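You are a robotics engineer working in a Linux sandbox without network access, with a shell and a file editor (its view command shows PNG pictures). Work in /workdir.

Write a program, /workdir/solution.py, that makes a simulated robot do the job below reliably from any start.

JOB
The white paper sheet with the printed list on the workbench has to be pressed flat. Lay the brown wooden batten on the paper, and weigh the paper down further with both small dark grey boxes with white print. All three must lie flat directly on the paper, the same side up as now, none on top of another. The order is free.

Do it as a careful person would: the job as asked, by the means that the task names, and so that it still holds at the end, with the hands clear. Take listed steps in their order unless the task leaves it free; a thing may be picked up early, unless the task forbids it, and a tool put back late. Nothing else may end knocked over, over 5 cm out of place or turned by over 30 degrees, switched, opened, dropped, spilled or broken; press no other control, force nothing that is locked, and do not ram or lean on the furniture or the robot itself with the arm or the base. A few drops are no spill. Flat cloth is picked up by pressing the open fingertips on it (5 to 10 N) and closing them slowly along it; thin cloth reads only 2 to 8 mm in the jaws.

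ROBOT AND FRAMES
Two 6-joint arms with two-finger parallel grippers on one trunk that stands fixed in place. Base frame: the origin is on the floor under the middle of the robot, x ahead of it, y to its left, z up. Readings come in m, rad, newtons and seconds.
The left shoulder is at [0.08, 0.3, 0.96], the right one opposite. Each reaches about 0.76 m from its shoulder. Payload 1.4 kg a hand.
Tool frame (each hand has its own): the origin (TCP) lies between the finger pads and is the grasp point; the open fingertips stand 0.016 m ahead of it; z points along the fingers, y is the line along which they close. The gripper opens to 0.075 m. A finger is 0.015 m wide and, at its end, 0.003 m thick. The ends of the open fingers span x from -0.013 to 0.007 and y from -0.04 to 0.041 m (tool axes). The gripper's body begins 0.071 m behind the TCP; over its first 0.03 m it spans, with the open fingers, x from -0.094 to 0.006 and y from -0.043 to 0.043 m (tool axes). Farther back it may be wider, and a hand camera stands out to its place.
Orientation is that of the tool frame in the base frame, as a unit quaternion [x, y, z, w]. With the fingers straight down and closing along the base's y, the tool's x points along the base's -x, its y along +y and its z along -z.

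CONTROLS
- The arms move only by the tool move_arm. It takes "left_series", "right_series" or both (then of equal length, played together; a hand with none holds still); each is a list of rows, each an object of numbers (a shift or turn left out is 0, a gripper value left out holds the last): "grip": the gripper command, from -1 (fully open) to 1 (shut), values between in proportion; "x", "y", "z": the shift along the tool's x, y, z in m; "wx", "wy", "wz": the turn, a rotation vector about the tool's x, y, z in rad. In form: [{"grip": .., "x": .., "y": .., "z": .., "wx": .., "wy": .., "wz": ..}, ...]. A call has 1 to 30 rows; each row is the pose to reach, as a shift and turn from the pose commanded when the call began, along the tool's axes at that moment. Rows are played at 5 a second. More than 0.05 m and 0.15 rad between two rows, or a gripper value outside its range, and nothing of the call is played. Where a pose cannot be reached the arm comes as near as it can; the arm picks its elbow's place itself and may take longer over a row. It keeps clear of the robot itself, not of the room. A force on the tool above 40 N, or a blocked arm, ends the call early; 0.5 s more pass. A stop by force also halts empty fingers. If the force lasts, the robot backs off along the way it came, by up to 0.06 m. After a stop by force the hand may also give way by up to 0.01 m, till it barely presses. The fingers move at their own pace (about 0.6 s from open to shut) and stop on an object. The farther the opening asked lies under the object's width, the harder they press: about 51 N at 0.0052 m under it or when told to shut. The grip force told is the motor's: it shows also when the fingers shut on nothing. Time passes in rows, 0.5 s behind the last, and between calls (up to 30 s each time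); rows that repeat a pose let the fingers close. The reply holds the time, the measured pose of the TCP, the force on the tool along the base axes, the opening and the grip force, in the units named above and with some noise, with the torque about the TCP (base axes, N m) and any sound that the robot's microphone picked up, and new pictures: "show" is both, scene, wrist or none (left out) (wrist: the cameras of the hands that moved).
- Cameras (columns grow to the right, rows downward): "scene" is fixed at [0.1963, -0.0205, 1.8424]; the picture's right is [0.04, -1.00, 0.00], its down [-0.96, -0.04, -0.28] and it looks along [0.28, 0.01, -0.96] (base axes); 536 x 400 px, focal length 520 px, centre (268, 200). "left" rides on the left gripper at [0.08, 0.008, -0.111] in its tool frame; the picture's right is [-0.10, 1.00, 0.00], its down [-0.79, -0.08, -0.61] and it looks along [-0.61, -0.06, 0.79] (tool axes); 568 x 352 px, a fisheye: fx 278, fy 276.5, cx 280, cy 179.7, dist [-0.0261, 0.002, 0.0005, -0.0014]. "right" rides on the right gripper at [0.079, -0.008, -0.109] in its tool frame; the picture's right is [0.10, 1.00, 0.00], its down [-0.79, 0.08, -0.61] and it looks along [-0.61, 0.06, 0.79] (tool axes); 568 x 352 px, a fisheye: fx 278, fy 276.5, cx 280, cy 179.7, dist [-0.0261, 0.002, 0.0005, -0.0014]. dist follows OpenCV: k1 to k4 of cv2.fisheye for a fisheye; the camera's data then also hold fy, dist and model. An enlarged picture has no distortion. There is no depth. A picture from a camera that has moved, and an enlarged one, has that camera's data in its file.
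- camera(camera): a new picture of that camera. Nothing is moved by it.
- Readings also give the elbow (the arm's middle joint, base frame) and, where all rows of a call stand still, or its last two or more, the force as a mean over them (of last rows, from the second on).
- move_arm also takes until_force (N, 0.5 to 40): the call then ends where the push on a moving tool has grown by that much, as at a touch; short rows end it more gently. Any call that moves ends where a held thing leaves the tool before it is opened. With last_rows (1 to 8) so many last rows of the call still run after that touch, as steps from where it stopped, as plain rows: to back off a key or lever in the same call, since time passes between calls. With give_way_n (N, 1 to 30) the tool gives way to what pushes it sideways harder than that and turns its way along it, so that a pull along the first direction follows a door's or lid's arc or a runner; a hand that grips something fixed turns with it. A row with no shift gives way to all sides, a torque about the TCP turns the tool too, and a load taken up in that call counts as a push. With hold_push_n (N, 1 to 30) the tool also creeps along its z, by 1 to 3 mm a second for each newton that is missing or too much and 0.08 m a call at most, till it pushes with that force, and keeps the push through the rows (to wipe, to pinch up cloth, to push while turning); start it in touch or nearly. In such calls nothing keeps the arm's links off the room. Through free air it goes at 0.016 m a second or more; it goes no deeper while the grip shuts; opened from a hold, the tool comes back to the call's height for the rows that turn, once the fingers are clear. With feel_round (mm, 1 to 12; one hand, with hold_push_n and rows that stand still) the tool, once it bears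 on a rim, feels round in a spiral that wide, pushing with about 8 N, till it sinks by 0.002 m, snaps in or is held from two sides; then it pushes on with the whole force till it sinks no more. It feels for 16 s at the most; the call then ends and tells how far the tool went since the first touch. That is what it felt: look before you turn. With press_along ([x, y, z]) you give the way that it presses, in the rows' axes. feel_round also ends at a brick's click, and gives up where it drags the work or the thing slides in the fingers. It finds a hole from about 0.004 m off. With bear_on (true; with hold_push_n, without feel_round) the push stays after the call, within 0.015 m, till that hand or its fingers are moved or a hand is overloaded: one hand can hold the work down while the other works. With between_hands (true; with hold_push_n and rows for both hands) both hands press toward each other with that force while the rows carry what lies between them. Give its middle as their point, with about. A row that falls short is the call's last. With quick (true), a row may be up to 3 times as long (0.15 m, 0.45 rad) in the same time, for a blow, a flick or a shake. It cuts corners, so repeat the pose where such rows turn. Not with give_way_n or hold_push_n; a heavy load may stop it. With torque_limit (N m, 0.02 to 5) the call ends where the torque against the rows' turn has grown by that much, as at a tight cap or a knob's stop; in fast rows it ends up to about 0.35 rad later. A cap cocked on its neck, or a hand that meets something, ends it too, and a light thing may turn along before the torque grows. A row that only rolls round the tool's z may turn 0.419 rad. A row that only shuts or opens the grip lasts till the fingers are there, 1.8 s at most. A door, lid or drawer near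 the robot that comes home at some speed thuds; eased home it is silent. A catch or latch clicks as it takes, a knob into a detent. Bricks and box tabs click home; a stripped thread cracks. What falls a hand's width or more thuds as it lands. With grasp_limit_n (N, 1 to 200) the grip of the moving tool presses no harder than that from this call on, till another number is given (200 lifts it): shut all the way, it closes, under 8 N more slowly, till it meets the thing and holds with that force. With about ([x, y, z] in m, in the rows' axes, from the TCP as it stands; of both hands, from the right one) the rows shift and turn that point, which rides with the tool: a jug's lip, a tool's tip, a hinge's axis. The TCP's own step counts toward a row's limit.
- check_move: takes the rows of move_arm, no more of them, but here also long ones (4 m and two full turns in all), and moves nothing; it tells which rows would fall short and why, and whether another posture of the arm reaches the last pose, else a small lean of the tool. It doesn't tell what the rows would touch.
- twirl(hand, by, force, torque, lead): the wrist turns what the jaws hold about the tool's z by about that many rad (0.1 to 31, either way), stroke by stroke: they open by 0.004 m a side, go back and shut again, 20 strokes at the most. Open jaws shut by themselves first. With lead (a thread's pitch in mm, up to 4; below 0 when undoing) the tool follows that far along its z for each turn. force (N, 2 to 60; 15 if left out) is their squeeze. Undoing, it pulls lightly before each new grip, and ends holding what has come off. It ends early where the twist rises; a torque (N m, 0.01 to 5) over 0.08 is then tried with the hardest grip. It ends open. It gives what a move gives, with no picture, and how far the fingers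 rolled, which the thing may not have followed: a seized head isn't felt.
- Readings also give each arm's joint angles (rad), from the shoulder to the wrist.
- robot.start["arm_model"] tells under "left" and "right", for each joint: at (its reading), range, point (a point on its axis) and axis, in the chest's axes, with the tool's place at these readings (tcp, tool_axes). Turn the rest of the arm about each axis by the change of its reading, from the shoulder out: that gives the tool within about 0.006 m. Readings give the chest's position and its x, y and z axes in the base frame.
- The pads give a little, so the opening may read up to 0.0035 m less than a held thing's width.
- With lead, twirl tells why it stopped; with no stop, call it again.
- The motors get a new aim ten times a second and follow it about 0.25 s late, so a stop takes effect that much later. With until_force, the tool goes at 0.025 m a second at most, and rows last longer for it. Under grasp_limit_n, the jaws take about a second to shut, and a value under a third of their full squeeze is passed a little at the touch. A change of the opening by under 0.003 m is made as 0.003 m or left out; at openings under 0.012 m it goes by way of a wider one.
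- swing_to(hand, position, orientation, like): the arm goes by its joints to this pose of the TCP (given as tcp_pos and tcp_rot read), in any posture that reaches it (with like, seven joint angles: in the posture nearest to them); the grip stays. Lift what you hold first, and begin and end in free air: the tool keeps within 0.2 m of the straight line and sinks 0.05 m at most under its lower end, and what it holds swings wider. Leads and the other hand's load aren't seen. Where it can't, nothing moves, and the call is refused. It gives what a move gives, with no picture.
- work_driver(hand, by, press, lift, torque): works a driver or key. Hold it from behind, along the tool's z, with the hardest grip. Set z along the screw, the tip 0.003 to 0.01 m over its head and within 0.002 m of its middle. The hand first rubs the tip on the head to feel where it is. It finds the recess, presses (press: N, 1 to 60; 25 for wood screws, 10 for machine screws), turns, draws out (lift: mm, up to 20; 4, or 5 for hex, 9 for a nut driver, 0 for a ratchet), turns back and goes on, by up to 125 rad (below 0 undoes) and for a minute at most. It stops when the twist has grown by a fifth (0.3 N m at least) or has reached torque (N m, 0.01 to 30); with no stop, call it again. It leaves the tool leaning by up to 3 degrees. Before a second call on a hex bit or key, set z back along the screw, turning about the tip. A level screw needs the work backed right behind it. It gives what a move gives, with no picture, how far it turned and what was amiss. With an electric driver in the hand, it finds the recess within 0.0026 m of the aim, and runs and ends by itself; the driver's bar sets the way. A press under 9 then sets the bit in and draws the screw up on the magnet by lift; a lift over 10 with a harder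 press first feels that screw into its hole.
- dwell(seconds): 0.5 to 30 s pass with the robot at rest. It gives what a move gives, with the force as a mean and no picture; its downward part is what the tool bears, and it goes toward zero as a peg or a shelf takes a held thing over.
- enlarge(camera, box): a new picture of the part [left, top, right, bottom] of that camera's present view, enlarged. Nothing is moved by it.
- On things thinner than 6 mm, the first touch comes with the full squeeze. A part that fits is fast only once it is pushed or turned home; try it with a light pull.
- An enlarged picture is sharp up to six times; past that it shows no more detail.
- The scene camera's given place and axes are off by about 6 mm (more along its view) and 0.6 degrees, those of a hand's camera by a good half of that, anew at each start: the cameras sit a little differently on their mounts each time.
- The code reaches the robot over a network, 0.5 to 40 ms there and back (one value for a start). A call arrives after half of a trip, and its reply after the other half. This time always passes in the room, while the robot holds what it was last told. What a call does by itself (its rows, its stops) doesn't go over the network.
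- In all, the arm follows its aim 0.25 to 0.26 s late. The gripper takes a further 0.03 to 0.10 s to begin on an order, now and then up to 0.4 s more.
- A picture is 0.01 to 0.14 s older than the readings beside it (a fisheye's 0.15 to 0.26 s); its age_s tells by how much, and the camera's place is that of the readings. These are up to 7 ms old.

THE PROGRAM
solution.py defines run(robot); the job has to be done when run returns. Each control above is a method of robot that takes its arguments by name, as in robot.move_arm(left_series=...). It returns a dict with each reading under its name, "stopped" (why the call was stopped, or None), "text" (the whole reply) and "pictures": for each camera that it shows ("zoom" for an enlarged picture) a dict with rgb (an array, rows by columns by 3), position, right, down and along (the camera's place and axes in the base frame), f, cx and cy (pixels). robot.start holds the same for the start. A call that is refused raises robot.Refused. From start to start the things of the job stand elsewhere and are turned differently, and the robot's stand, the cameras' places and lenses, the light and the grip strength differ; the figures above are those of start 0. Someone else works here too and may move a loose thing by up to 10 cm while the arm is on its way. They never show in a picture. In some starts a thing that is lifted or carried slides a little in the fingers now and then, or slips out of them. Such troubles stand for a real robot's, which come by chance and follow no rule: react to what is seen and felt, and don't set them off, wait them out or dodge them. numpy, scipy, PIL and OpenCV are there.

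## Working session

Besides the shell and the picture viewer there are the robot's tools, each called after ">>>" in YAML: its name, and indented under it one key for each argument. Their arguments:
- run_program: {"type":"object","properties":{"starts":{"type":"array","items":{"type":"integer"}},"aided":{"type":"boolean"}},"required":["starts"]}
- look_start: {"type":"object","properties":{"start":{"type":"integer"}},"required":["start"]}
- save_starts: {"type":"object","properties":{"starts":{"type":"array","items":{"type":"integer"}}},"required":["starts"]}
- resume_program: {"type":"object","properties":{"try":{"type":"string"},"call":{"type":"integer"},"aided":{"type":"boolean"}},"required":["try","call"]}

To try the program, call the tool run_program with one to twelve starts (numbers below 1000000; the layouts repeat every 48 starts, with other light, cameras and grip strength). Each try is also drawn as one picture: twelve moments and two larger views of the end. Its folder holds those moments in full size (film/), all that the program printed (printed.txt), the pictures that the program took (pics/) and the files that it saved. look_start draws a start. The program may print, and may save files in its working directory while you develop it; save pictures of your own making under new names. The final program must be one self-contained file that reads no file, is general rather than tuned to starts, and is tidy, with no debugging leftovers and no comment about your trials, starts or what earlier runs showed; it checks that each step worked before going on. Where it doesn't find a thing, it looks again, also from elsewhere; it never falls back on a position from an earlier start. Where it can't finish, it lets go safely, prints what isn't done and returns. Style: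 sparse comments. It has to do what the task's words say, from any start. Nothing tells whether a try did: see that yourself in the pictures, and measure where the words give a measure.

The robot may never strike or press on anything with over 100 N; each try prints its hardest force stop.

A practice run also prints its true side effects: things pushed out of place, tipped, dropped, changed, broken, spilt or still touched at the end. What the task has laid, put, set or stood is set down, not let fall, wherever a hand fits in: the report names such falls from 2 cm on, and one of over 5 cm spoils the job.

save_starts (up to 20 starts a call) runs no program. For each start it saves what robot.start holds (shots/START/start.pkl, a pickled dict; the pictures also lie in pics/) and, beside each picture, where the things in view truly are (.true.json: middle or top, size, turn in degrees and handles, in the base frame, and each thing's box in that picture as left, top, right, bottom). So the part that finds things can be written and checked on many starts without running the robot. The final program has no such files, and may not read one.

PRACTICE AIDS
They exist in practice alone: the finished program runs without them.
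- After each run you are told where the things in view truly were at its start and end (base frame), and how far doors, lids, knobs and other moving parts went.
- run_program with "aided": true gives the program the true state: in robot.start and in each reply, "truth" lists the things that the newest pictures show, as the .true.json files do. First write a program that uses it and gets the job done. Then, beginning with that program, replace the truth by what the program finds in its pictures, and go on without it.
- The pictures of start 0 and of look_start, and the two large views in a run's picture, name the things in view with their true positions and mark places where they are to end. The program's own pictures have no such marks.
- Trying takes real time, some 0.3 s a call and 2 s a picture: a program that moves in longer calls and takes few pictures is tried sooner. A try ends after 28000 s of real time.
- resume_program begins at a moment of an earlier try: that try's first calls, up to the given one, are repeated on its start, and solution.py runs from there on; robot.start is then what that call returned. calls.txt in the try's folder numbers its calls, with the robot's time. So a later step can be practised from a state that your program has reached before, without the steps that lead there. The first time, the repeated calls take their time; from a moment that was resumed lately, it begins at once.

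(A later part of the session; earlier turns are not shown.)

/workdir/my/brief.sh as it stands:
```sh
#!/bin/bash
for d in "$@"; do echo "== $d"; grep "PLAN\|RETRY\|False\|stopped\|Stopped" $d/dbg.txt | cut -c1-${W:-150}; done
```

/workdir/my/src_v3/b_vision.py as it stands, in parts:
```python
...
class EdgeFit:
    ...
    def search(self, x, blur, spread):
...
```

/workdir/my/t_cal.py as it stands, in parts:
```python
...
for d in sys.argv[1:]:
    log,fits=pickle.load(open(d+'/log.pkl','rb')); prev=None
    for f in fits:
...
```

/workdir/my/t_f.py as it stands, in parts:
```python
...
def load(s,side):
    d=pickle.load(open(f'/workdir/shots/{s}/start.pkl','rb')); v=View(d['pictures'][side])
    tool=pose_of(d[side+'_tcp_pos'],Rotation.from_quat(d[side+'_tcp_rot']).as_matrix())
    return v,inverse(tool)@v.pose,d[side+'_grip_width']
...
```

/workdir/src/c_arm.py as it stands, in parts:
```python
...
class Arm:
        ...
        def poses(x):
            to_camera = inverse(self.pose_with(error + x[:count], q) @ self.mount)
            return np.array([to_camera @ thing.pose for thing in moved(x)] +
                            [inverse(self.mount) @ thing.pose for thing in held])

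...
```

>>> run_program:
  starts: [11,13,14,15,17,18,19,20,21,22,23,25]
  aided: true

```text
start 11: the program ran to its end; ended at 261 s after 114 calls; force stops 0; side effects: none; picture: runs/019_start11/film.png
truly, at the start (base frame, m): rough batten middle [0.525, 0.03, 0.895], turned 134.0 degrees; punch list middle [0.402, -0.051, 0.881], its own corners [[0.276, -0.074, 0.88], [0.396, -0.179, 0.88], [0.528, -0.028, 0.88], [0.407, 0.077, 0.88]], 100% lying open; one-inch brad box middle [0.717, -0.191, 0.897], turned -14.0 degrees; one-inch brad box middle [0.546, 0.112, 0.897], turned -33.0 degrees; battery charger middle [0.7, 0.191, 0.904], turned -45.0 degrees; battery charger cord middle [0.803, 0.217, 1.001]
truly, at the end (base frame, m): rough batten middle [0.365, -0.018, 0.895], turned -130.0 degrees; punch list middle [0.402, -0.052, 0.88], its own corners [[0.277, -0.077, 0.88], [0.4, -0.18, 0.88], [0.528, -0.026, 0.88], [0.405, 0.076, 0.88]], 100% lying open; one-inch brad box middle [0.4, -0.116, 0.897], turned 51.0 degrees; one-inch brad box middle [0.462, -0.021, 0.897], turned -40.0 degrees; battery charger middle [0.7, 0.191, 0.904], turned -45.0 degrees
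truly, parts that move: radio volume knob turns from 0 (shut) to 240 (open) degrees: 0 at the start, 0 to 0 on the way, 0 at the end; outlet reset button slides from 0 (shut) to 3 (open) mm: -0 at the start, -0 to -0 on the way, -0 at the end; radio tuning knob turns from 0 (shut) to 240 (open) degrees: 60 at the start, 60 to 60 on the way, 60 at the end; radio aerial turns from 0 (shut) to 90 (open) degrees: -0 at the start, -0 to -0 on the way, -0 at the end; outlet test button slides from 0 (shut) to 3 (open) mm: -0 at the start, -0 to -0 on the way, -0 at the end; moisture meter button slides from 0 (shut) to 3 (open) mm: -0 at the start, -0 to -0 on the way, -0 at the end
Trying anew: stopped in row 9 (right hand): the held thing left the tool; the commanded pose is now the measured one
The batten and both boxes lie on the paper.

start 13: the program ran to its end; ended at 207 s after 87 calls; force stops 0; side effects: none; picture: runs/019_start13/film.png
truly, at the start (base frame, m): rough batten middle [0.537, -0.114, 0.895], turned -129.0 degrees; punch list middle [0.402, 0.02, 0.881], its own corners [[0.276, -0.003, 0.88], [0.396, -0.108, 0.88], [0.528, 0.043, 0.88], [0.407, 0.148, 0.88]], 100% lying open; one-inch brad box middle [0.641, -0.274, 0.897], turned -76.0 degrees; one-inch brad box middle [0.634, 0.03, 0.897], turned -146.0 degrees; battery charger middle [0.7, 0.262, 0.904], turned -45.0 degrees
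truly, at the end (base frame, m): rough batten middle [0.366, 0.055, 0.895], turned -131.0 degrees; punch list middle [0.402, 0.02, 0.88], its own corners [[0.276, -0.003, 0.88], [0.396, -0.108, 0.88], [0.528, 0.043, 0.88], [0.407, 0.148, 0.88]], 100% lying open; one-inch brad box middle [0.399, -0.042, 0.897], turned 50.0 degrees; one-inch brad box middle [0.468, 0.035, 0.897], turned -131.0 degrees; battery charger middle [0.7, 0.262, 0.904], turned -45.0 degrees
truly, parts that move: radio volume knob turns from 0 (shut) to 240 (open) degrees: 0 at the start, 0 to 0 on the way, 0 at the end; radio tuning knob turns from 0 (shut) to 240 (open) degrees: 60 at the start, 60 to 60 on the way, 60 at the end; outlet reset button slides from 0 (shut) to 3 (open) mm: -0 at the start, -0 to -0 on the way, -0 at the end; outlet test button slides from 0 (shut) to 3 (open) mm: -0 at the start, -0 to -0 on the way, -0 at the end; moisture meter button slides from 0 (shut) to 3 (open) mm: -0 at the start, -0 to -0 on the way, -0 at the end
The batten and both boxes lie on the paper.

start 14: the program ran to its end; ended at 169 s after 77 calls; force stops 0; side effects: none; picture: runs/019_start14/film.png
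truly, at the start (base frame, m): rough batten middle [0.515, -0.233, 0.895], turned 35.0 degrees; punch list middle [0.402, -0.122, 0.881], its own corners [[0.276, -0.145, 0.88], [0.396, -0.25, 0.88], [0.528, -0.099, 0.88], [0.407, 0.006, 0.88]], 100% lying open; one-inch brad box middle [0.548, -0.366, 0.897], turned -66.0 degrees; one-inch brad box middle [0.45, 0.093, 0.897], turned 4.0 degrees; battery charger middle [0.7, 0.12, 0.904], turned -45.0 degrees
truly, at the end (base frame, m): rough batten middle [0.439, -0.157, 0.895], turned 49.0 degrees; punch list middle [0.402, -0.122, 0.88], its own corners [[0.276, -0.145, 0.88], [0.397, -0.25, 0.88], [0.528, -0.099, 0.88], [0.407, 0.006, 0.88]], 100% lying open; one-inch brad box middle [0.338, -0.146, 0.897], turned -41.0 degrees; one-inch brad box middle [0.417, -0.055, 0.897], turned -41.0 degrees
truly, parts that move: radio volume knob turns from 0 (shut) to 240 (open) degrees: 0 at the start, 0 to 0 on the way, 0 at the end; radio tuning knob turns from 0 (shut) to 240 (open) degrees: 60 at the start, 60 to 60 on the way, 60 at the end; moisture meter button slides from 0 (shut) to 3 (open) mm: -0 at the start, -0 to -0 on the way, -0 at the end
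The batten and both boxes lie on the paper.

start 15: the program ran to its end; ended at 166 s after 76 calls; force stops 0; side effects: none; picture: runs/019_start15/film.png
truly, at the start (base frame, m): rough batten middle [0.605, -0.047, 0.895], turned 51.0 degrees; punch list middle [0.402, -0.051, 0.881], its own corners [[0.276, -0.074, 0.88], [0.396, -0.179, 0.88], [0.528, -0.028, 0.88], [0.407, 0.077, 0.88]], 100% lying open; one-inch brad box middle [0.651, -0.346, 0.897], turned 14.0 degrees; one-inch brad box middle [0.491, 0.192, 0.897], turned 136.0 degrees; battery charger middle [0.7, 0.191, 0.904], turned -45.0 degrees; battery charger cord middle [0.803, 0.217, 1.001]
truly, at the end (base frame, m): rough batten middle [0.44, -0.084, 0.895], turned 49.0 degrees; punch list middle [0.402, -0.051, 0.88], its own corners [[0.276, -0.074, 0.88], [0.396, -0.179, 0.88], [0.528, -0.028, 0.88], [0.407, 0.077, 0.88]], 100% lying open; one-inch brad box middle [0.344, -0.061, 0.897], turned 49.0 degrees; one-inch brad box middle [0.418, 0.015, 0.897], turned 139.0 degrees; battery charger middle [0.7, 0.191, 0.904], turned -45.0 degrees
truly, parts that move: radio volume knob turns from 0 (shut) to 240 (open) degrees: 0 at the start, 0 to 0 on the way, 0 at the end; outlet reset button slides from 0 (shut) to 3 (open) mm: -0 at the start, -0 to -0 on the way, -0 at the end; moisture meter button slides from 0 (shut) to 3 (open) mm: -0 at the start, -0 to -0 on the way, -0 at the end; radio tuning knob turns from 0 (shut) to 240 (open) degrees: 60 at the start, 60 to 60 on the way, 60 at the end; laser measure button slides from 0 (shut) to 3 (open) mm: -0 at the start, -0 to -0 on the way, -0 at the end; radio aerial turns from 0 (shut) to 90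 (open) degrees: -0 at the start, -0 to -0 on the way, -0 at the end
The batten and both boxes lie on the paper.

start 17: the program ran to its end; ended at 222 s after 98 calls; force stops 0; side effects: none; picture: runs/019_start17/film.png
truly, at the start (base frame, m): rough batten middle [0.54, -0.145, 0.895], turned 29.0 degrees; punch list middle [0.402, -0.051, 0.881], its own corners [[0.276, -0.074, 0.88], [0.396, -0.179, 0.88], [0.528, -0.028, 0.88], [0.407, 0.077, 0.88]], 100% lying open; one-inch brad box middle [0.692, -0.194, 0.897], turned -162.0 degrees; one-inch brad box middle [0.482, 0.177, 0.897], turned 83.0 degrees; battery charger middle [0.7, 0.191, 0.904], turned -45.0 degrees; battery charger cord middle [0.803, 0.217, 1.001]
truly, at the end (base frame, m): rough batten middle [0.438, -0.084, 0.895], turned 50.0 degrees; punch list middle [0.402, -0.051, 0.88], its own corners [[0.276, -0.074, 0.88], [0.397, -0.179, 0.88], [0.528, -0.028, 0.88], [0.407, 0.077, 0.88]], 100% lying open; one-inch brad box middle [0.419, 0.014, 0.897], turned 139.0 degrees; one-inch brad box middle [0.35, -0.066, 0.897], turned 64.0 degrees; battery charger middle [0.7, 0.191, 0.904], turned -45.0 degrees
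truly, parts that move: radio volume knob turns from 0 (shut) to 240 (open) degrees: 0 at the start, 0 to 0 on the way, 0 at the end; radio tuning knob turns from 0 (shut) to 240 (open) degrees: 60 at the start, 60 to 60 on the way, 60 at the end; outlet reset button slides from 0 (shut) to 3 (open) mm: -0 at the start, -0 to -0 on the way, -0 at the end; outlet test button slides from 0 (shut) to 3 (open) mm: -0 at the start, -0 to -0 on the way, -0 at the end; radio aerial turns from 0 (shut) to 90 (open) degrees: -0 at the start, -0 to -0 on the way, -0 at the end; moisture meter button slides from 0 (shut) to 3 (open) mm: -0 at the start, -0 to -0 on the way, -0 at the end; laser measure button slides from 0 (shut) to 3 (open) mm: -0 at the start, -0 to -0 on the way, -0 at the end
The batten and both boxes lie on the paper.

start 18: the program ran to its end; ended at 205 s after 83 calls; force stops 0; side effects: none; picture: runs/019_start18/film.png
truly, at the start (base frame, m): rough batten middle [0.552, -0.081, 0.895], turned -40.0 degrees; punch list middle [0.402, -0.122, 0.881], its own corners [[0.276, -0.145, 0.88], [0.396, -0.25, 0.88], [0.528, -0.099, 0.88], [0.407, 0.006, 0.88]], 100% lying open; one-inch brad box middle [0.525, -0.326, 0.897], turned 70.0 degrees; one-inch brad box middle [0.63, -0.023, 0.897], turned -8.0 degrees; battery charger middle [0.7, 0.12, 0.904], turned -45.0 degrees
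truly, at the end (base frame, m): rough batten middle [0.364, -0.086, 0.895], turned 50.0 degrees; punch list middle [0.401, -0.122, 0.88], its own corners [[0.275, -0.145, 0.88], [0.396, -0.25, 0.88], [0.527, -0.098, 0.88], [0.406, 0.006, 0.88]], 100% lying open; one-inch brad box middle [0.38, -0.183, 0.897], turned -41.0 degrees; one-inch brad box middle [0.463, -0.092, 0.897], turned -41.0 degrees
truly, parts that move: radio volume knob turns from 0 (shut) to 240 (open) degrees: 0 at the start, 0 to 0 on the way, 0 at the end; moisture meter button slides from 0 (shut) to 3 (open) mm: -0 at the start, -0 to -0 on the way, -0 at the end; radio tuning knob turns from 0 (shut) to 240 (open) degrees: 60 at the start, 60 to 60 on the way, 60 at the end; radio aerial turns from 0 (shut) to 90 (open) degrees: -0 at the start, -0 to -0 on the way, -0 at the end
The batten and both boxes lie on the paper.

start 19: the program ran to its end; ended at 237 s after 98 calls; force stops 0; side effects: none; picture: runs/019_start19/film.png
truly, at the start (base frame, m): rough batten middle [0.629, -0.135, 0.895], turned 46.0 degrees; punch list middle [0.402, -0.051, 0.881], its own corners [[0.276, -0.074, 0.88], [0.396, -0.179, 0.88], [0.528, -0.028, 0.88], [0.407, 0.077, 0.88]], 100% lying open; one-inch brad box middle [0.657, -0.23, 0.897], turned 37.0 degrees; one-inch brad box middle [0.642, 0.074, 0.897], turned -128.0 degrees; battery charger middle [0.7, 0.191, 0.904], turned -45.0 degrees; battery charger cord middle [0.803, 0.217, 1.001]
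truly, at the end (base frame, m): rough batten middle [0.361, -0.018, 0.895], turned 49.0 degrees; punch list middle [0.402, -0.051, 0.88], its own corners [[0.276, -0.074, 0.88], [0.396, -0.179, 0.88], [0.528, -0.028, 0.88], [0.407, 0.077, 0.88]], 100% lying open; one-inch brad box middle [0.384, -0.112, 0.897], turned -41.0 degrees; one-inch brad box middle [0.453, -0.039, 0.897], turned -117.0 degrees; battery charger middle [0.7, 0.191, 0.904], turned -45.0 degrees
truly, parts that move: radio volume knob turns from 0 (shut) to 240 (open) degrees: 0 at the start, 0 to 0 on the way, 0 at the end; radio tuning knob turns from 0 (shut) to 240 (open) degrees: 60 at the start, 60 to 60 on the way, 60 at the end; radio aerial turns from 0 (shut) to 90 (open) degrees: -0 at the start, -0 to -0 on the way, -0 at the end; moisture meter button slides from 0 (shut) to 3 (open) mm: -0 at the start, -0 to -0 on the way, -0 at the end; laser measure button slides from 0 (shut) to 3 (open) mm: -0 at the start, -0 to -0 on the way, -0 at the end; outlet reset button slides from 0 (shut) to 3 (open) mm: -0 at the start, -0 to -0 on the way, -0 at the end; outlet test button slides from 0 (shut) to 3 (open) mm: -0 at the start, -0 to -0 on the way, -0 at the end
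The batten and both boxes lie on the paper.

start 20: the program ran to its end; ended at 222 s after 98 calls; force stops 0; side effects: none; picture: runs/019_start20/film.png
truly, at the start (base frame, m): rough batten middle [0.572, -0.111, 0.895], turned -161.0 degrees; punch list middle [0.402, 0.02, 0.881], its own corners [[0.276, -0.003, 0.88], [0.396, -0.108, 0.88], [0.528, 0.043, 0.88], [0.407, 0.148, 0.88]], 100% lying open; one-inch brad box middle [0.668, -0.203, 0.897], turned 20.0 degrees; one-inch brad box middle [0.529, 0.264, 0.897], turned 111.0 degrees; battery charger middle [0.7, 0.262, 0.904], turned -45.0 degrees
truly, at the end (base frame, m): rough batten middle [0.442, -0.01, 0.895], turned -131.0 degrees; punch list middle [0.402, 0.02, 0.88], its own corners [[0.276, -0.003, 0.88], [0.396, -0.108, 0.88], [0.528, 0.043, 0.88], [0.407, 0.148, 0.88]], 100% lying open; one-inch brad box middle [0.34, 0.005, 0.897], turned 48.0 degrees; one-inch brad box middle [0.407, 0.084, 0.897], turned 49.0 degrees; battery charger middle [0.7, 0.262, 0.904], turned -45.0 degrees
truly, parts that move: radio volume knob turns from 0 (shut) to 240 (open) degrees: 0 at the start, 0 to 0 on the way, 0 at the end; outlet reset button slides from 0 (shut) to 3 (open) mm: -0 at the start, -0 to -0 on the way, -0 at the end; outlet test button slides from 0 (shut) to 3 (open) mm: -0 at the start, -0 to -0 on the way, -0 at the end; radio tuning knob turns from 0 (shut) to 240 (open) degrees: 60 at the start, 60 to 60 on the way, 60 at the end; moisture meter button slides from 0 (shut) to 3 (open) mm: -0 at the start, -0 to -0 on the way, -0 at the end; radio aerial turns from 0 (shut) to 90 (open) degrees: -0 at the start, -0 to -0 on the way, -0 at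 the end; laser measure button slides from 0 (shut) to 3 (open) mm: -0 at the start, -0 to -0 on the way, -0 at the end
Trying anew: the box is not where it was
Trying anew: stopped in row 5 (right hand): the held thing left the tool; the commanded pose is now the measured one
The batten and both boxes lie on the paper.

start 21: the program ran to its end; ended at 214 s after 93 calls; force stops 0; side effects: none; picture: runs/019_start21/film.png
truly, at the start (base frame, m): rough batten middle [0.469, -0.145, 0.895], turned 43.0 degrees; punch list middle [0.402, -0.051, 0.881], its own corners [[0.276, -0.074, 0.88], [0.396, -0.179, 0.88], [0.528, -0.028, 0.88], [0.407, 0.077, 0.88]], 100% lying open; one-inch brad box middle [0.631, -0.304, 0.897], turned -97.0 degrees; one-inch brad box middle [0.467, 0.208, 0.897], turned 132.0 degrees; battery charger middle [0.7, 0.191, 0.904], turned -45.0 degrees; battery charger cord middle [0.803, 0.217, 1.001]
truly, at the end (base frame, m): rough batten middle [0.44, -0.085, 0.895], turned 49.0 degrees; punch list middle [0.402, -0.051, 0.88], its own corners [[0.276, -0.073, 0.88], [0.396, -0.179, 0.88], [0.528, -0.029, 0.88], [0.408, 0.077, 0.88]], 100% lying open; one-inch brad box middle [0.345, -0.066, 0.897], turned -132.0 degrees; one-inch brad box middle [0.418, 0.015, 0.897], turned 139.0 degrees; battery charger middle [0.7, 0.191, 0.904], turned -45.0 degrees
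truly, parts that move: radio volume knob turns from 0 (shut) to 240 (open) degrees: 0 at the start, 0 to 0 on the way, 0 at the end; outlet reset button slides from 0 (shut) to 3 (open) mm: -0 at the start, -0 to -0 on the way, -0 at the end; outlet test button slides from 0 (shut) to 3 (open) mm: -0 at the start, -0 to -0 on the way, -0 at the end; radio tuning knob turns from 0 (shut) to 240 (open) degrees: 60 at the start, 60 to 60 on the way, 60 at the end; moisture meter button slides from 0 (shut) to 3 (open) mm: -0 at the start, -0 to -0 on the way, -0 at the end
Trying anew: the box is not where it was
The batten and both boxes lie on the paper.

start 22: the program ran to its end; ended at 213 s after 92 calls; force stops 0; side effects: none; picture: runs/019_start22/film.png
truly, at the start (base frame, m): rough batten middle [0.661, -0.17, 0.895], turned 92.0 degrees; punch list middle [0.402, -0.051, 0.881], its own corners [[0.276, -0.074, 0.88], [0.396, -0.179, 0.88], [0.528, -0.028, 0.88], [0.407, 0.077, 0.88]], 100% lying open; one-inch brad box middle [0.532, -0.282, 0.897], turned 126.0 degrees; one-inch brad box middle [0.506, 0.107, 0.897], turned -151.0 degrees; battery charger middle [0.7, 0.191, 0.904], turned -45.0 degrees; battery charger cord middle [0.803, 0.217, 1.001]
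truly, at the end (base frame, m): rough batten middle [0.442, -0.083, 0.895], turned 49.0 degrees; punch list middle [0.402, -0.051, 0.88], its own corners [[0.276, -0.074, 0.88], [0.396, -0.179, 0.88], [0.528, -0.028, 0.88], [0.407, 0.077, 0.88]], 100% lying open; one-inch brad box middle [0.338, -0.078, 0.897], turned 139.0 degrees; one-inch brad box middle [0.419, 0.014, 0.897], turned 139.0 degrees; battery charger middle [0.7, 0.191, 0.904], turned -45.0 degrees
truly, parts that move: radio volume knob turns from 0 (shut) to 240 (open) degrees: 0 at the start, 0 to 0 on the way, 0 at the end; radio tuning knob turns from 0 (shut) to 240 (open) degrees: 60 at the start, 60 to 60 on the way, 60 at the end; moisture meter button slides from 0 (shut) to 3 (open) mm: -0 at the start, -0 to -0 on the way, -0 at the end; radio aerial turns from 0 (shut) to 90 (open) degrees: -0 at the start, -0 to -0 on the way, -0 at the end; laser measure button slides from 0 (shut) to 3 (open) mm: -0 at the start, -0 to -0 on the way, -0 at the end
The batten and both boxes lie on the paper.

start 23: the program ran to its end; ended at 175 s after 77 calls; force stops 0; side effects: none; picture: runs/019_start23/film.png
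truly, at the start (base frame, m): rough batten middle [0.567, -0.102, 0.895], turned 57.0 degrees; punch list middle [0.402, -0.051, 0.881], its own corners [[0.276, -0.074, 0.88], [0.396, -0.179, 0.88], [0.528, -0.028, 0.88], [0.407, 0.077, 0.88]], 100% lying open; one-inch brad box middle [0.651, -0.161, 0.897], turned -123.0 degrees; one-inch brad box middle [0.516, 0.112, 0.897], turned -174.0 degrees; battery charger middle [0.7, 0.191, 0.904], turned -45.0 degrees; battery charger cord middle [0.803, 0.217, 1.001]
truly, at the end (base frame, m): rough batten middle [0.36, -0.019, 0.895], turned 50.0 degrees; punch list middle [0.402, -0.051, 0.88], its own corners [[0.276, -0.074, 0.88], [0.397, -0.179, 0.88], [0.528, -0.028, 0.88], [0.407, 0.077, 0.88]], 100% lying open; one-inch brad box middle [0.399, -0.114, 0.897], turned -131.0 degrees; one-inch brad box middle [0.464, -0.022, 0.897], turned 139.0 degrees; battery charger middle [0.7, 0.191, 0.904], turned -45.0 degrees
truly, parts that move: radio volume knob turns from 0 (shut) to 240 (open) degrees: 0 at the start, 0 to 0 on the way, 0 at the end; radio tuning knob turns from 0 (shut) to 240 (open) degrees: 60 at the start, 60 to 60 on the way, 60 at the end; radio aerial turns from 0 (shut) to 90 (open) degrees: -0 at the start, -0 to -0 on the way, -0 at the end; outlet reset button slides from 0 (shut) to 3 (open) mm: -0 at the start, -0 to -0 on the way, -0 at the end
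The batten and both boxes lie on the paper.

start 25: the program ran to its end; ended at 252 s after 104 calls; force stops 0; side effects: none; picture: runs/019_start25/film.png
truly, at the start (base frame, m): rough batten middle [0.663, -0.146, 0.895], turned -41.0 degrees; punch list middle [0.437, -0.086, 0.881], its own corners [[0.311, -0.109, 0.88], [0.432, -0.214, 0.88], [0.563, -0.063, 0.88], [0.442, 0.042, 0.88]], 100% lying open; one-inch brad box middle [0.537, -0.296, 0.897], turned 27.0 degrees; one-inch brad box middle [0.587, 0.065, 0.897], turned -92.0 degrees; battery charger middle [0.735, 0.156, 0.904], turned -45.0 degrees
truly, at the end (base frame, m): rough batten middle [0.481, -0.121, 0.895], turned 49.0 degrees; punch list middle [0.442, -0.088, 0.88], its own corners [[0.316, -0.111, 0.88], [0.438, -0.216, 0.88], [0.568, -0.064, 0.88], [0.447, 0.04, 0.88]], 100% lying open; one-inch brad box middle [0.378, -0.1, 0.897], turned 49.0 degrees; one-inch brad box middle [0.46, -0.022, 0.897], turned -41.0 degrees
truly, parts that move: radio volume knob turns from 0 (shut) to 240 (open) degrees: 0 at the start, 0 to 0 on the way, 0 at the end; radio tuning knob turns from 0 (shut) to 240 (open) degrees: 60 at the start, 60 to 60 on the way, 60 at the end; radio aerial turns from 0 (shut) to 90 (open) degrees: -0 at the start, -0 to -0 on the way, -0 at the end; outlet test button slides from 0 (shut) to 3 (open) mm: -0 at the start, -0 to -0 on the way, -0 at the end; outlet reset button slides from 0 (shut) to 3 (open) mm: -0 at the start, -0 to -0 on the way, -0 at the end
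The batten and both boxes lie on the paper.
```

```bash
cd /workdir; ls runs/019_start11 | grep -v '^v[0-9]'; my/brief.sh runs/019_*; grep -h "truth" runs/019_start11/dbg.txt | tail -1
```

```text
calls.txt
dbg.txt
film
film.png
log.pkl
pics
printed.txt
solution.py
== runs/019_start11
PLAN 15 RELAY off 30 batten left tilt 39 slack 35 (525,26,134) -> (363,88,44) got (363,85,45)
stopped in row 9 (right hand): the held thing left the tool; the commanded pose is now the measured one
RETRY stopped in row 9 (right hand): the held thing left the tool; the commanded pose is now the measured one
PLAN 37 CARRY off 0 batten right tilt 25 slack 61 (363,85,45) -> (363,-24,49) got (365,45,46)
PLAN 52 CARRY off 0 batten right tilt 15 slack 45 (365,45,46) -> (363,-26,51) got (366,-22,50)
PLAN 72 CARRY off 0 box left tilt 33 slack 52 (547,109,148) -> (462,-28,141) got (462,-27,140)
   look v29 False err [ 1.11 -6.86 -6.67] [2.45 1.37 0.09] change [0. 0. 0.] [ 0.  0. -0.] [0. 0. 0.] [0. 0. 0.]
PLAN 92 CARRY off 10 box right tilt 55 slack 12 (721,-197,167) -> (401,-121,50) got (400,-123,51)
== runs/019_start13
PLAN 15 CARRY off 0 batten right tilt 25 slack 48 (542,-109,51) -> (368,59,49) got (373,62,48)
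PLAN 35 CARRY off 10 box right tilt 50 slack 28 (640,34,34) -> (470,37,49) got (473,40,49)
PLAN 53 PUSH tip 31-72j way 80 len 60 box right tilt 48 slack 41 (645,-270,105) -> (614,-281,130) got (628,-276,123)
   look v21 False err [-0.82  3.65 -7.54] [-3.15  5.7   1.77] change [0. 0. 0.] [ 0.  0. -0.] [0. 0. 0.] [0. 0. 0.]
PLAN 65 CARRY off 0 box right tilt 45 slack 21 (628,-276,123) -> (403,-38,49) got (404,-36,49)
== runs/019_start14
PLAN 15 CARRY off 0 batten right tilt 15 slack 56 (511,-233,35) -> (436,-156,49) got (433,-160,49)
PLAN 35 CARRY off 0 box left tilt 25 slack 94 (446,94,4) -> (416,-58,139) got (413,-55,139)
   look v19 False err [-7.4   2.41 -2.13] [-0.88  3.16  0.62] change [0. 0. 0.] [-0. -0.  0.] [0. 0. 0.] [0. 0. 0.]
PLAN 55 CARRY off 0 box right tilt 25 slack 41 (544,-367,114) -> (336,-150,139) got (333,-147,139)
== runs/019_start15
PLAN 15 CARRY off 0 box left tilt 15 slack 58 (479,199,137) -> (408,20,139) got (406,22,139)
PLAN 35 CARRY off 0 box right tilt 45 slack 44 (639,-340,13) -> (327,-56,49) got (330,-54,49)
PLAN 56 CARRY off 30 batten right tilt 45 slack 37 (593,-42,51) -> (427,-78,49) got (427,-77,49)
== runs/019_start17
PLAN 15 CARRY off 0 batten right tilt 25 slack 41 (538,-129,29) -> (438,-69,49) got (436,-69,49)
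   look v13 False err [-0.72 17.19  1.75] [-0.09 -2.4   0.79] change [ 0. -0.  0.] [-0.  0. -0.] [0. 0. 0.] [0. 0. 0.]
PLAN 35 CARRY off 0 box left tilt 12 slack 44 (481,194,83) -> (349,-48,64) got (348,-50,64)
   look v19 False err [-7.6  13.11  8.72] [ 1.17 -2.23 -1.46] change [0. 0. 0.] [ 0. -0.  0.] [0. 0. 0.] [0. 0. 0.]
PLAN 57 RELAY off 10 box right tilt 50 slack 25 (689,-179,18) -> (509,142,37) got (508,140,37)
PLAN 77 CARRY off 0 box left tilt 33 slack 48 (508,140,37) -> (419,30,139) got (417,30,139)
== runs/019_start18
PLAN 15 CARRY off 0 box right tilt 33 slack 41 (538,-317,70) -> (393,-178,139) got (392,-175,140)
PLAN 38 CARRY off 0 batten right tilt 45 slack 13 (562,-71,140) -> (374,-80,50) got (375,-79,50)
   look v19 False err [ 3.04 12.51  3.49] [-2.42 -1.32  0.79] change [0. 0. 0.] [ 0.  0. -0.] [0. 0. 0.] [0. 0. 0.]
PLAN 60 CARRY off 0 box right tilt 55 slack 22 (639,-15,173) -> (474,-85,140) got (473,-84,140)
== runs/019_start19
PLAN 15 CARRY off 30 batten right tilt 45 slack 46 (630,-134,46) -> (364,-15,48) got (362,-16,49)
PLAN 36 CARRY off 10 box right tilt 50 slack 38 (656,-228,36) -> (383,-113,139) got (385,-108,139)
PLAN 59 PUSH tip -25-49j way 109 len 60 box right tilt 68 slack 18 (643,74,52) -> (621,91,29) got (631,92,31)
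   look v22 False err [-7.04  6.45  7.64] [ 0.32 -2.71 -1.3 ] change [ 0. -0.  0.] [-0.  0.  0.] [0. 0. 0.] [0. 0. 0.]
PLAN 77 CARRY off 28 box right tilt 55 slack 13 (631,92,31) -> (454,-35,64) got (454,-37,63)
== runs/019_start20
RETRY the box is not where it was
PLAN 15 CARRY off 0 box left tilt 25 slack 50 (535,261,112) -> (425,81,139) got (478,219,114)
PLAN 22 CARRY off 0 box left tilt 3 slack 62 (478,219,114) -> (410,80,49) got (412,82,48)
PLAN 43 CARRY off 0 batten right tilt 39 slack 61 (576,-116,19) -> (444,-17,49) got (445,-12,48)
   look v21 False err [-2.33 -8.51 12.97] [ 0.18 -4.7   2.3 ] change [-0.  0.  0.] [ 0.  0. -0.] [0. 0. 0.] [0. 0. 0.]
stopped in row 5 (right hand): the held thing left the tool; the commanded pose is now the measured one
RETRY stopped in row 5 (right hand): the held thing left the tool; the commanded pose is now the measured one
PLAN 63 CARRY off 10 box right tilt 50 slack 41 (672,-208,20) -> (344,5,49) got (412,82,49)
   look v25 False err [-2.37 -8.82 12.65] [ 0.23 -4.73  2.18] change [0. 0. 0.] [-0.  0.  0.] [0. 0. 0.] [0. 0. 0.]
PLAN 77 CARRY off 0 box right tilt 50 slack 34 (666,-208,20) -> (344,5,49) got (344,2,48)
== runs/019_start21
RETRY the box is not where it was
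PLAN 15 CARRY off 0 box left tilt 15 slack 91 (465,212,133) -> (418,17,139) got (535,253,136)
PLAN 20 CARRY off 0 batten right tilt 15 slack 66 (466,-142,43) -> (438,-81,49) got (437,-82,49)
PLAN 40 CARRY off 0 box left tilt 25 slack 60 (535,253,136) -> (418,17,139) got (415,20,139)
PLAN 60 PUSH tip -37-68j way 94 len 90 box right tilt 48 slack 30 (629,-303,83) -> (573,-285,47) got (596,-295,49)
PLAN 72 CARRY off 0 box right tilt 39 slack 35 (596,-295,49) -> (337,-59,48) got (343,-62,47)
== runs/019_start22
PLAN 15 CARRY off 0 box right tilt 15 slack 42 (521,-283,126) -> (331,-76,138) got (331,-76,138)
PLAN 37 CARRY off 0 box left tilt 25 slack 53 (499,104,29) -> (414,14,138) got (413,14,138)
PLAN 58 PUSH tip -88-55j way 64 len 105 batten right tilt 48 slack 19 (650,-170,91) -> (583,-145,72) got (604,-143,70)
PLAN 70 CARRY off 30 batten right tilt 50 slack 24 (604,-143,70) -> (433,-85,48) got (432,-83,48)
== runs/019_start23
PLAN 15 CARRY off 0 batten right tilt 39 slack 42 (562,-109,57) -> (356,-25,49) got (353,-27,50)
PLAN 35 CARRY off 0 box right tilt 55 slack 15 (645,-167,58) -> (392,-122,49) got (393,-121,49)
PLAN 57 CARRY off 0 box left tilt 25 slack 57 (509,105,6) -> (456,-30,139) got (457,-29,139)
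== runs/019_start25
PLAN 15 CARRY off 0 box right tilt 25 slack 76 (542,-290,28) -> (380,-91,49) got (384,-94,49)
PLAN 35 PUSH tip 66-58j way 95 len 90 batten right tilt 48 slack 30 (667,-139,139) -> (638,-185,157) got (648,-174,158)
   look v16 False err [ 2.79  4.03 -4.75] [-0.1   2.59  3.51] change [0. 0. 0.] [-0.  0. -0.] [0. 0. 0.] [0. 0. 0.]
PLAN 47 CARRY off 30 batten right tilt 45 slack 49 (648,-174,158) -> (486,-114,50) got (486,-115,50)
PLAN 70 PUSH tip 22-69j way 79 len 60 box left tilt 48 slack 32 (591,71,88) -> (547,73,106) got (567,72,109)
PLAN 83 CARRY off 0 box left tilt 45 slack 48 (567,72,109) -> (466,-16,140) got (465,-17,139)
       truth [('ten', [0.365, -0.018, 0.895], -130.0, 0), ('ist', [0.402, -0.052, 0.88], None, None), ('box', [0.4, -0.116, 0.897], 51.0, 0), ('box', [0.462, -0.021, 0.897], -40.0, 0)]
```

```bash
cd /workdir/my; cat > chk.py <<'F'
"""Margins of the true end poses. usage: chk.py run folders (aided), or chk.py - with the report's end lines on stdin."""
import sys,re,pickle,numpy as np,cv2
H={'box':(.04,.029),'ten':(.11,.019)}
def corners(k,c,yaw):
    a=np.radians(yaw); R=np.array([[np.cos(a),-np.sin(a)],[np.sin(a),np.cos(a)]])
    return np.array([(1,1),(1,-1),(-1,-1),(-1,1)])*H[k]@R.T+c[:2]
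def gap(A,B):
    f=lambda A,B:min(-cv2.pointPolygonTest(np.float32(B*1000),tuple(map(float,p*1000)),True) for p in A)
    return min(f(A,B),f(B,A))
def report(tag,pc,things):
    pc=np.array(pc)[:,:2]; m=pc.mean(0); u=(pc[2]-pc[1]+pc[3]-pc[0])/2; v=(pc[1]-pc[0]+pc[2]-pc[3])/2
    if np.linalg.norm(u)<np.linalg.norm(v): u,v=v,u
    half=np.array([np.linalg.norm(u),np.linalg.norm(v)])/2; R=np.array([u,v])/(2*half[:,None])
    C=[corners(k,np.array(c),y) for k,c,y in things]; out=[]; ok=len(things)==3
    for (k,c,y),cs in zip(things,C):
        mg=(half-np.abs((cs-m)@R.T).max(0))*1000; out.append(f"{k} in by {mg[0]:.0f},{mg[1]:.0f} z{c[2]*1000:.0f}")
        ok&=mg[1]>-2 and mg[0]>(-22 if k=='ten' else -2) and abs(c[2]-(.895 if k=='ten' else .897))<.0021
    g=[gap(C[i],C[j]) for i in range(len(C)) for j in range(i)]
    print(tag,'OK ' if ok and min(g)>0 else 'BAD','; '.join(out),'gaps',[round(x) for x in g])
if sys.argv[1]=='-':
    for l in sys.stdin:
        if 'middle' not in l: continue
        pc=eval(re.search(r'corners (\[\[.*?\]\])',l).group(1))
        th=[(n[-3:],eval(c),float(y)) for n,c,y in re.findall(r'(batten|box) middle (\[.*?\]), turned (-?[\d.]+)',l)]
        report(l.split()[0],pc,th)
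else:
    for d in sys.argv[1:]:
        tr=[r for n,r in pickle.load(open(d+'/log.pkl','rb'))[0] if n=='camera'][-1]['truth']
        p=[t for t in tr if t['name'].endswith('list')][0]; pc=[v for k,v in p.items() if 'corner' in k][0]
        report(d,pc,[(t['name'][-3:],t['centre'],t['yaw']) for t in tr if t['name'][-3:] in H])
F
cd ..; python3 my/chk.py runs/019_*
```

```text
runs/019_start11 OK  ten in by -12,10 z895; box in by 9,11 z897; box in by 9,14 z897 gaps [41, 17, 43]
runs/019_start13 OK  ten in by -13,11 z895; box in by 11,12 z897; box in by 5,11 z897 gaps [40, 42, 23]
runs/019_start14 OK  ten in by -12,10 z895; box in by 11,7 z897; box in by 10,7 z897 gaps [24, 25, 63]
runs/019_start15 OK  ten in by -10,10 z895; box in by 15,14 z897; box in by 11,9 z897 gaps [40, 23, 37]
runs/019_start17 OK  ten in by -12,10 z895; box in by 11,10 z897; box in by 8,12 z897 gaps [18, 22, 31]
runs/019_start18 OK  ten in by -13,8 z895; box in by 11,16 z897; box in by 8,12 z897 gaps [15, 20, 65]
runs/019_start19 OK  ten in by -12,8 z895; box in by 13,13 z897; box in by 12,11 z897 gaps [20, 26, 26]
runs/019_start20 OK  ten in by -14,11 z895; box in by 8,14 z897; box in by 8,13 z897 gaps [38, 40, 23]
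runs/019_start21 OK  ten in by -11,9 z895; box in by 11,18 z897; box in by 11,8 z897 gaps [35, 23, 40]
runs/019_start22 OK  ten in by -12,9 z895; box in by 9,10 z897; box in by 11,10 z897 gaps [23, 22, 65]
runs/019_start23 OK  ten in by -14,7 z895; box in by 10,12 z897; box in by 8,12 z897 gaps [42, 22, 43]
runs/019_start25 OK  ten in by -10,9 z895; box in by 9,10 z897; box in by 9,11 z897 gaps [44, 22, 44]
```

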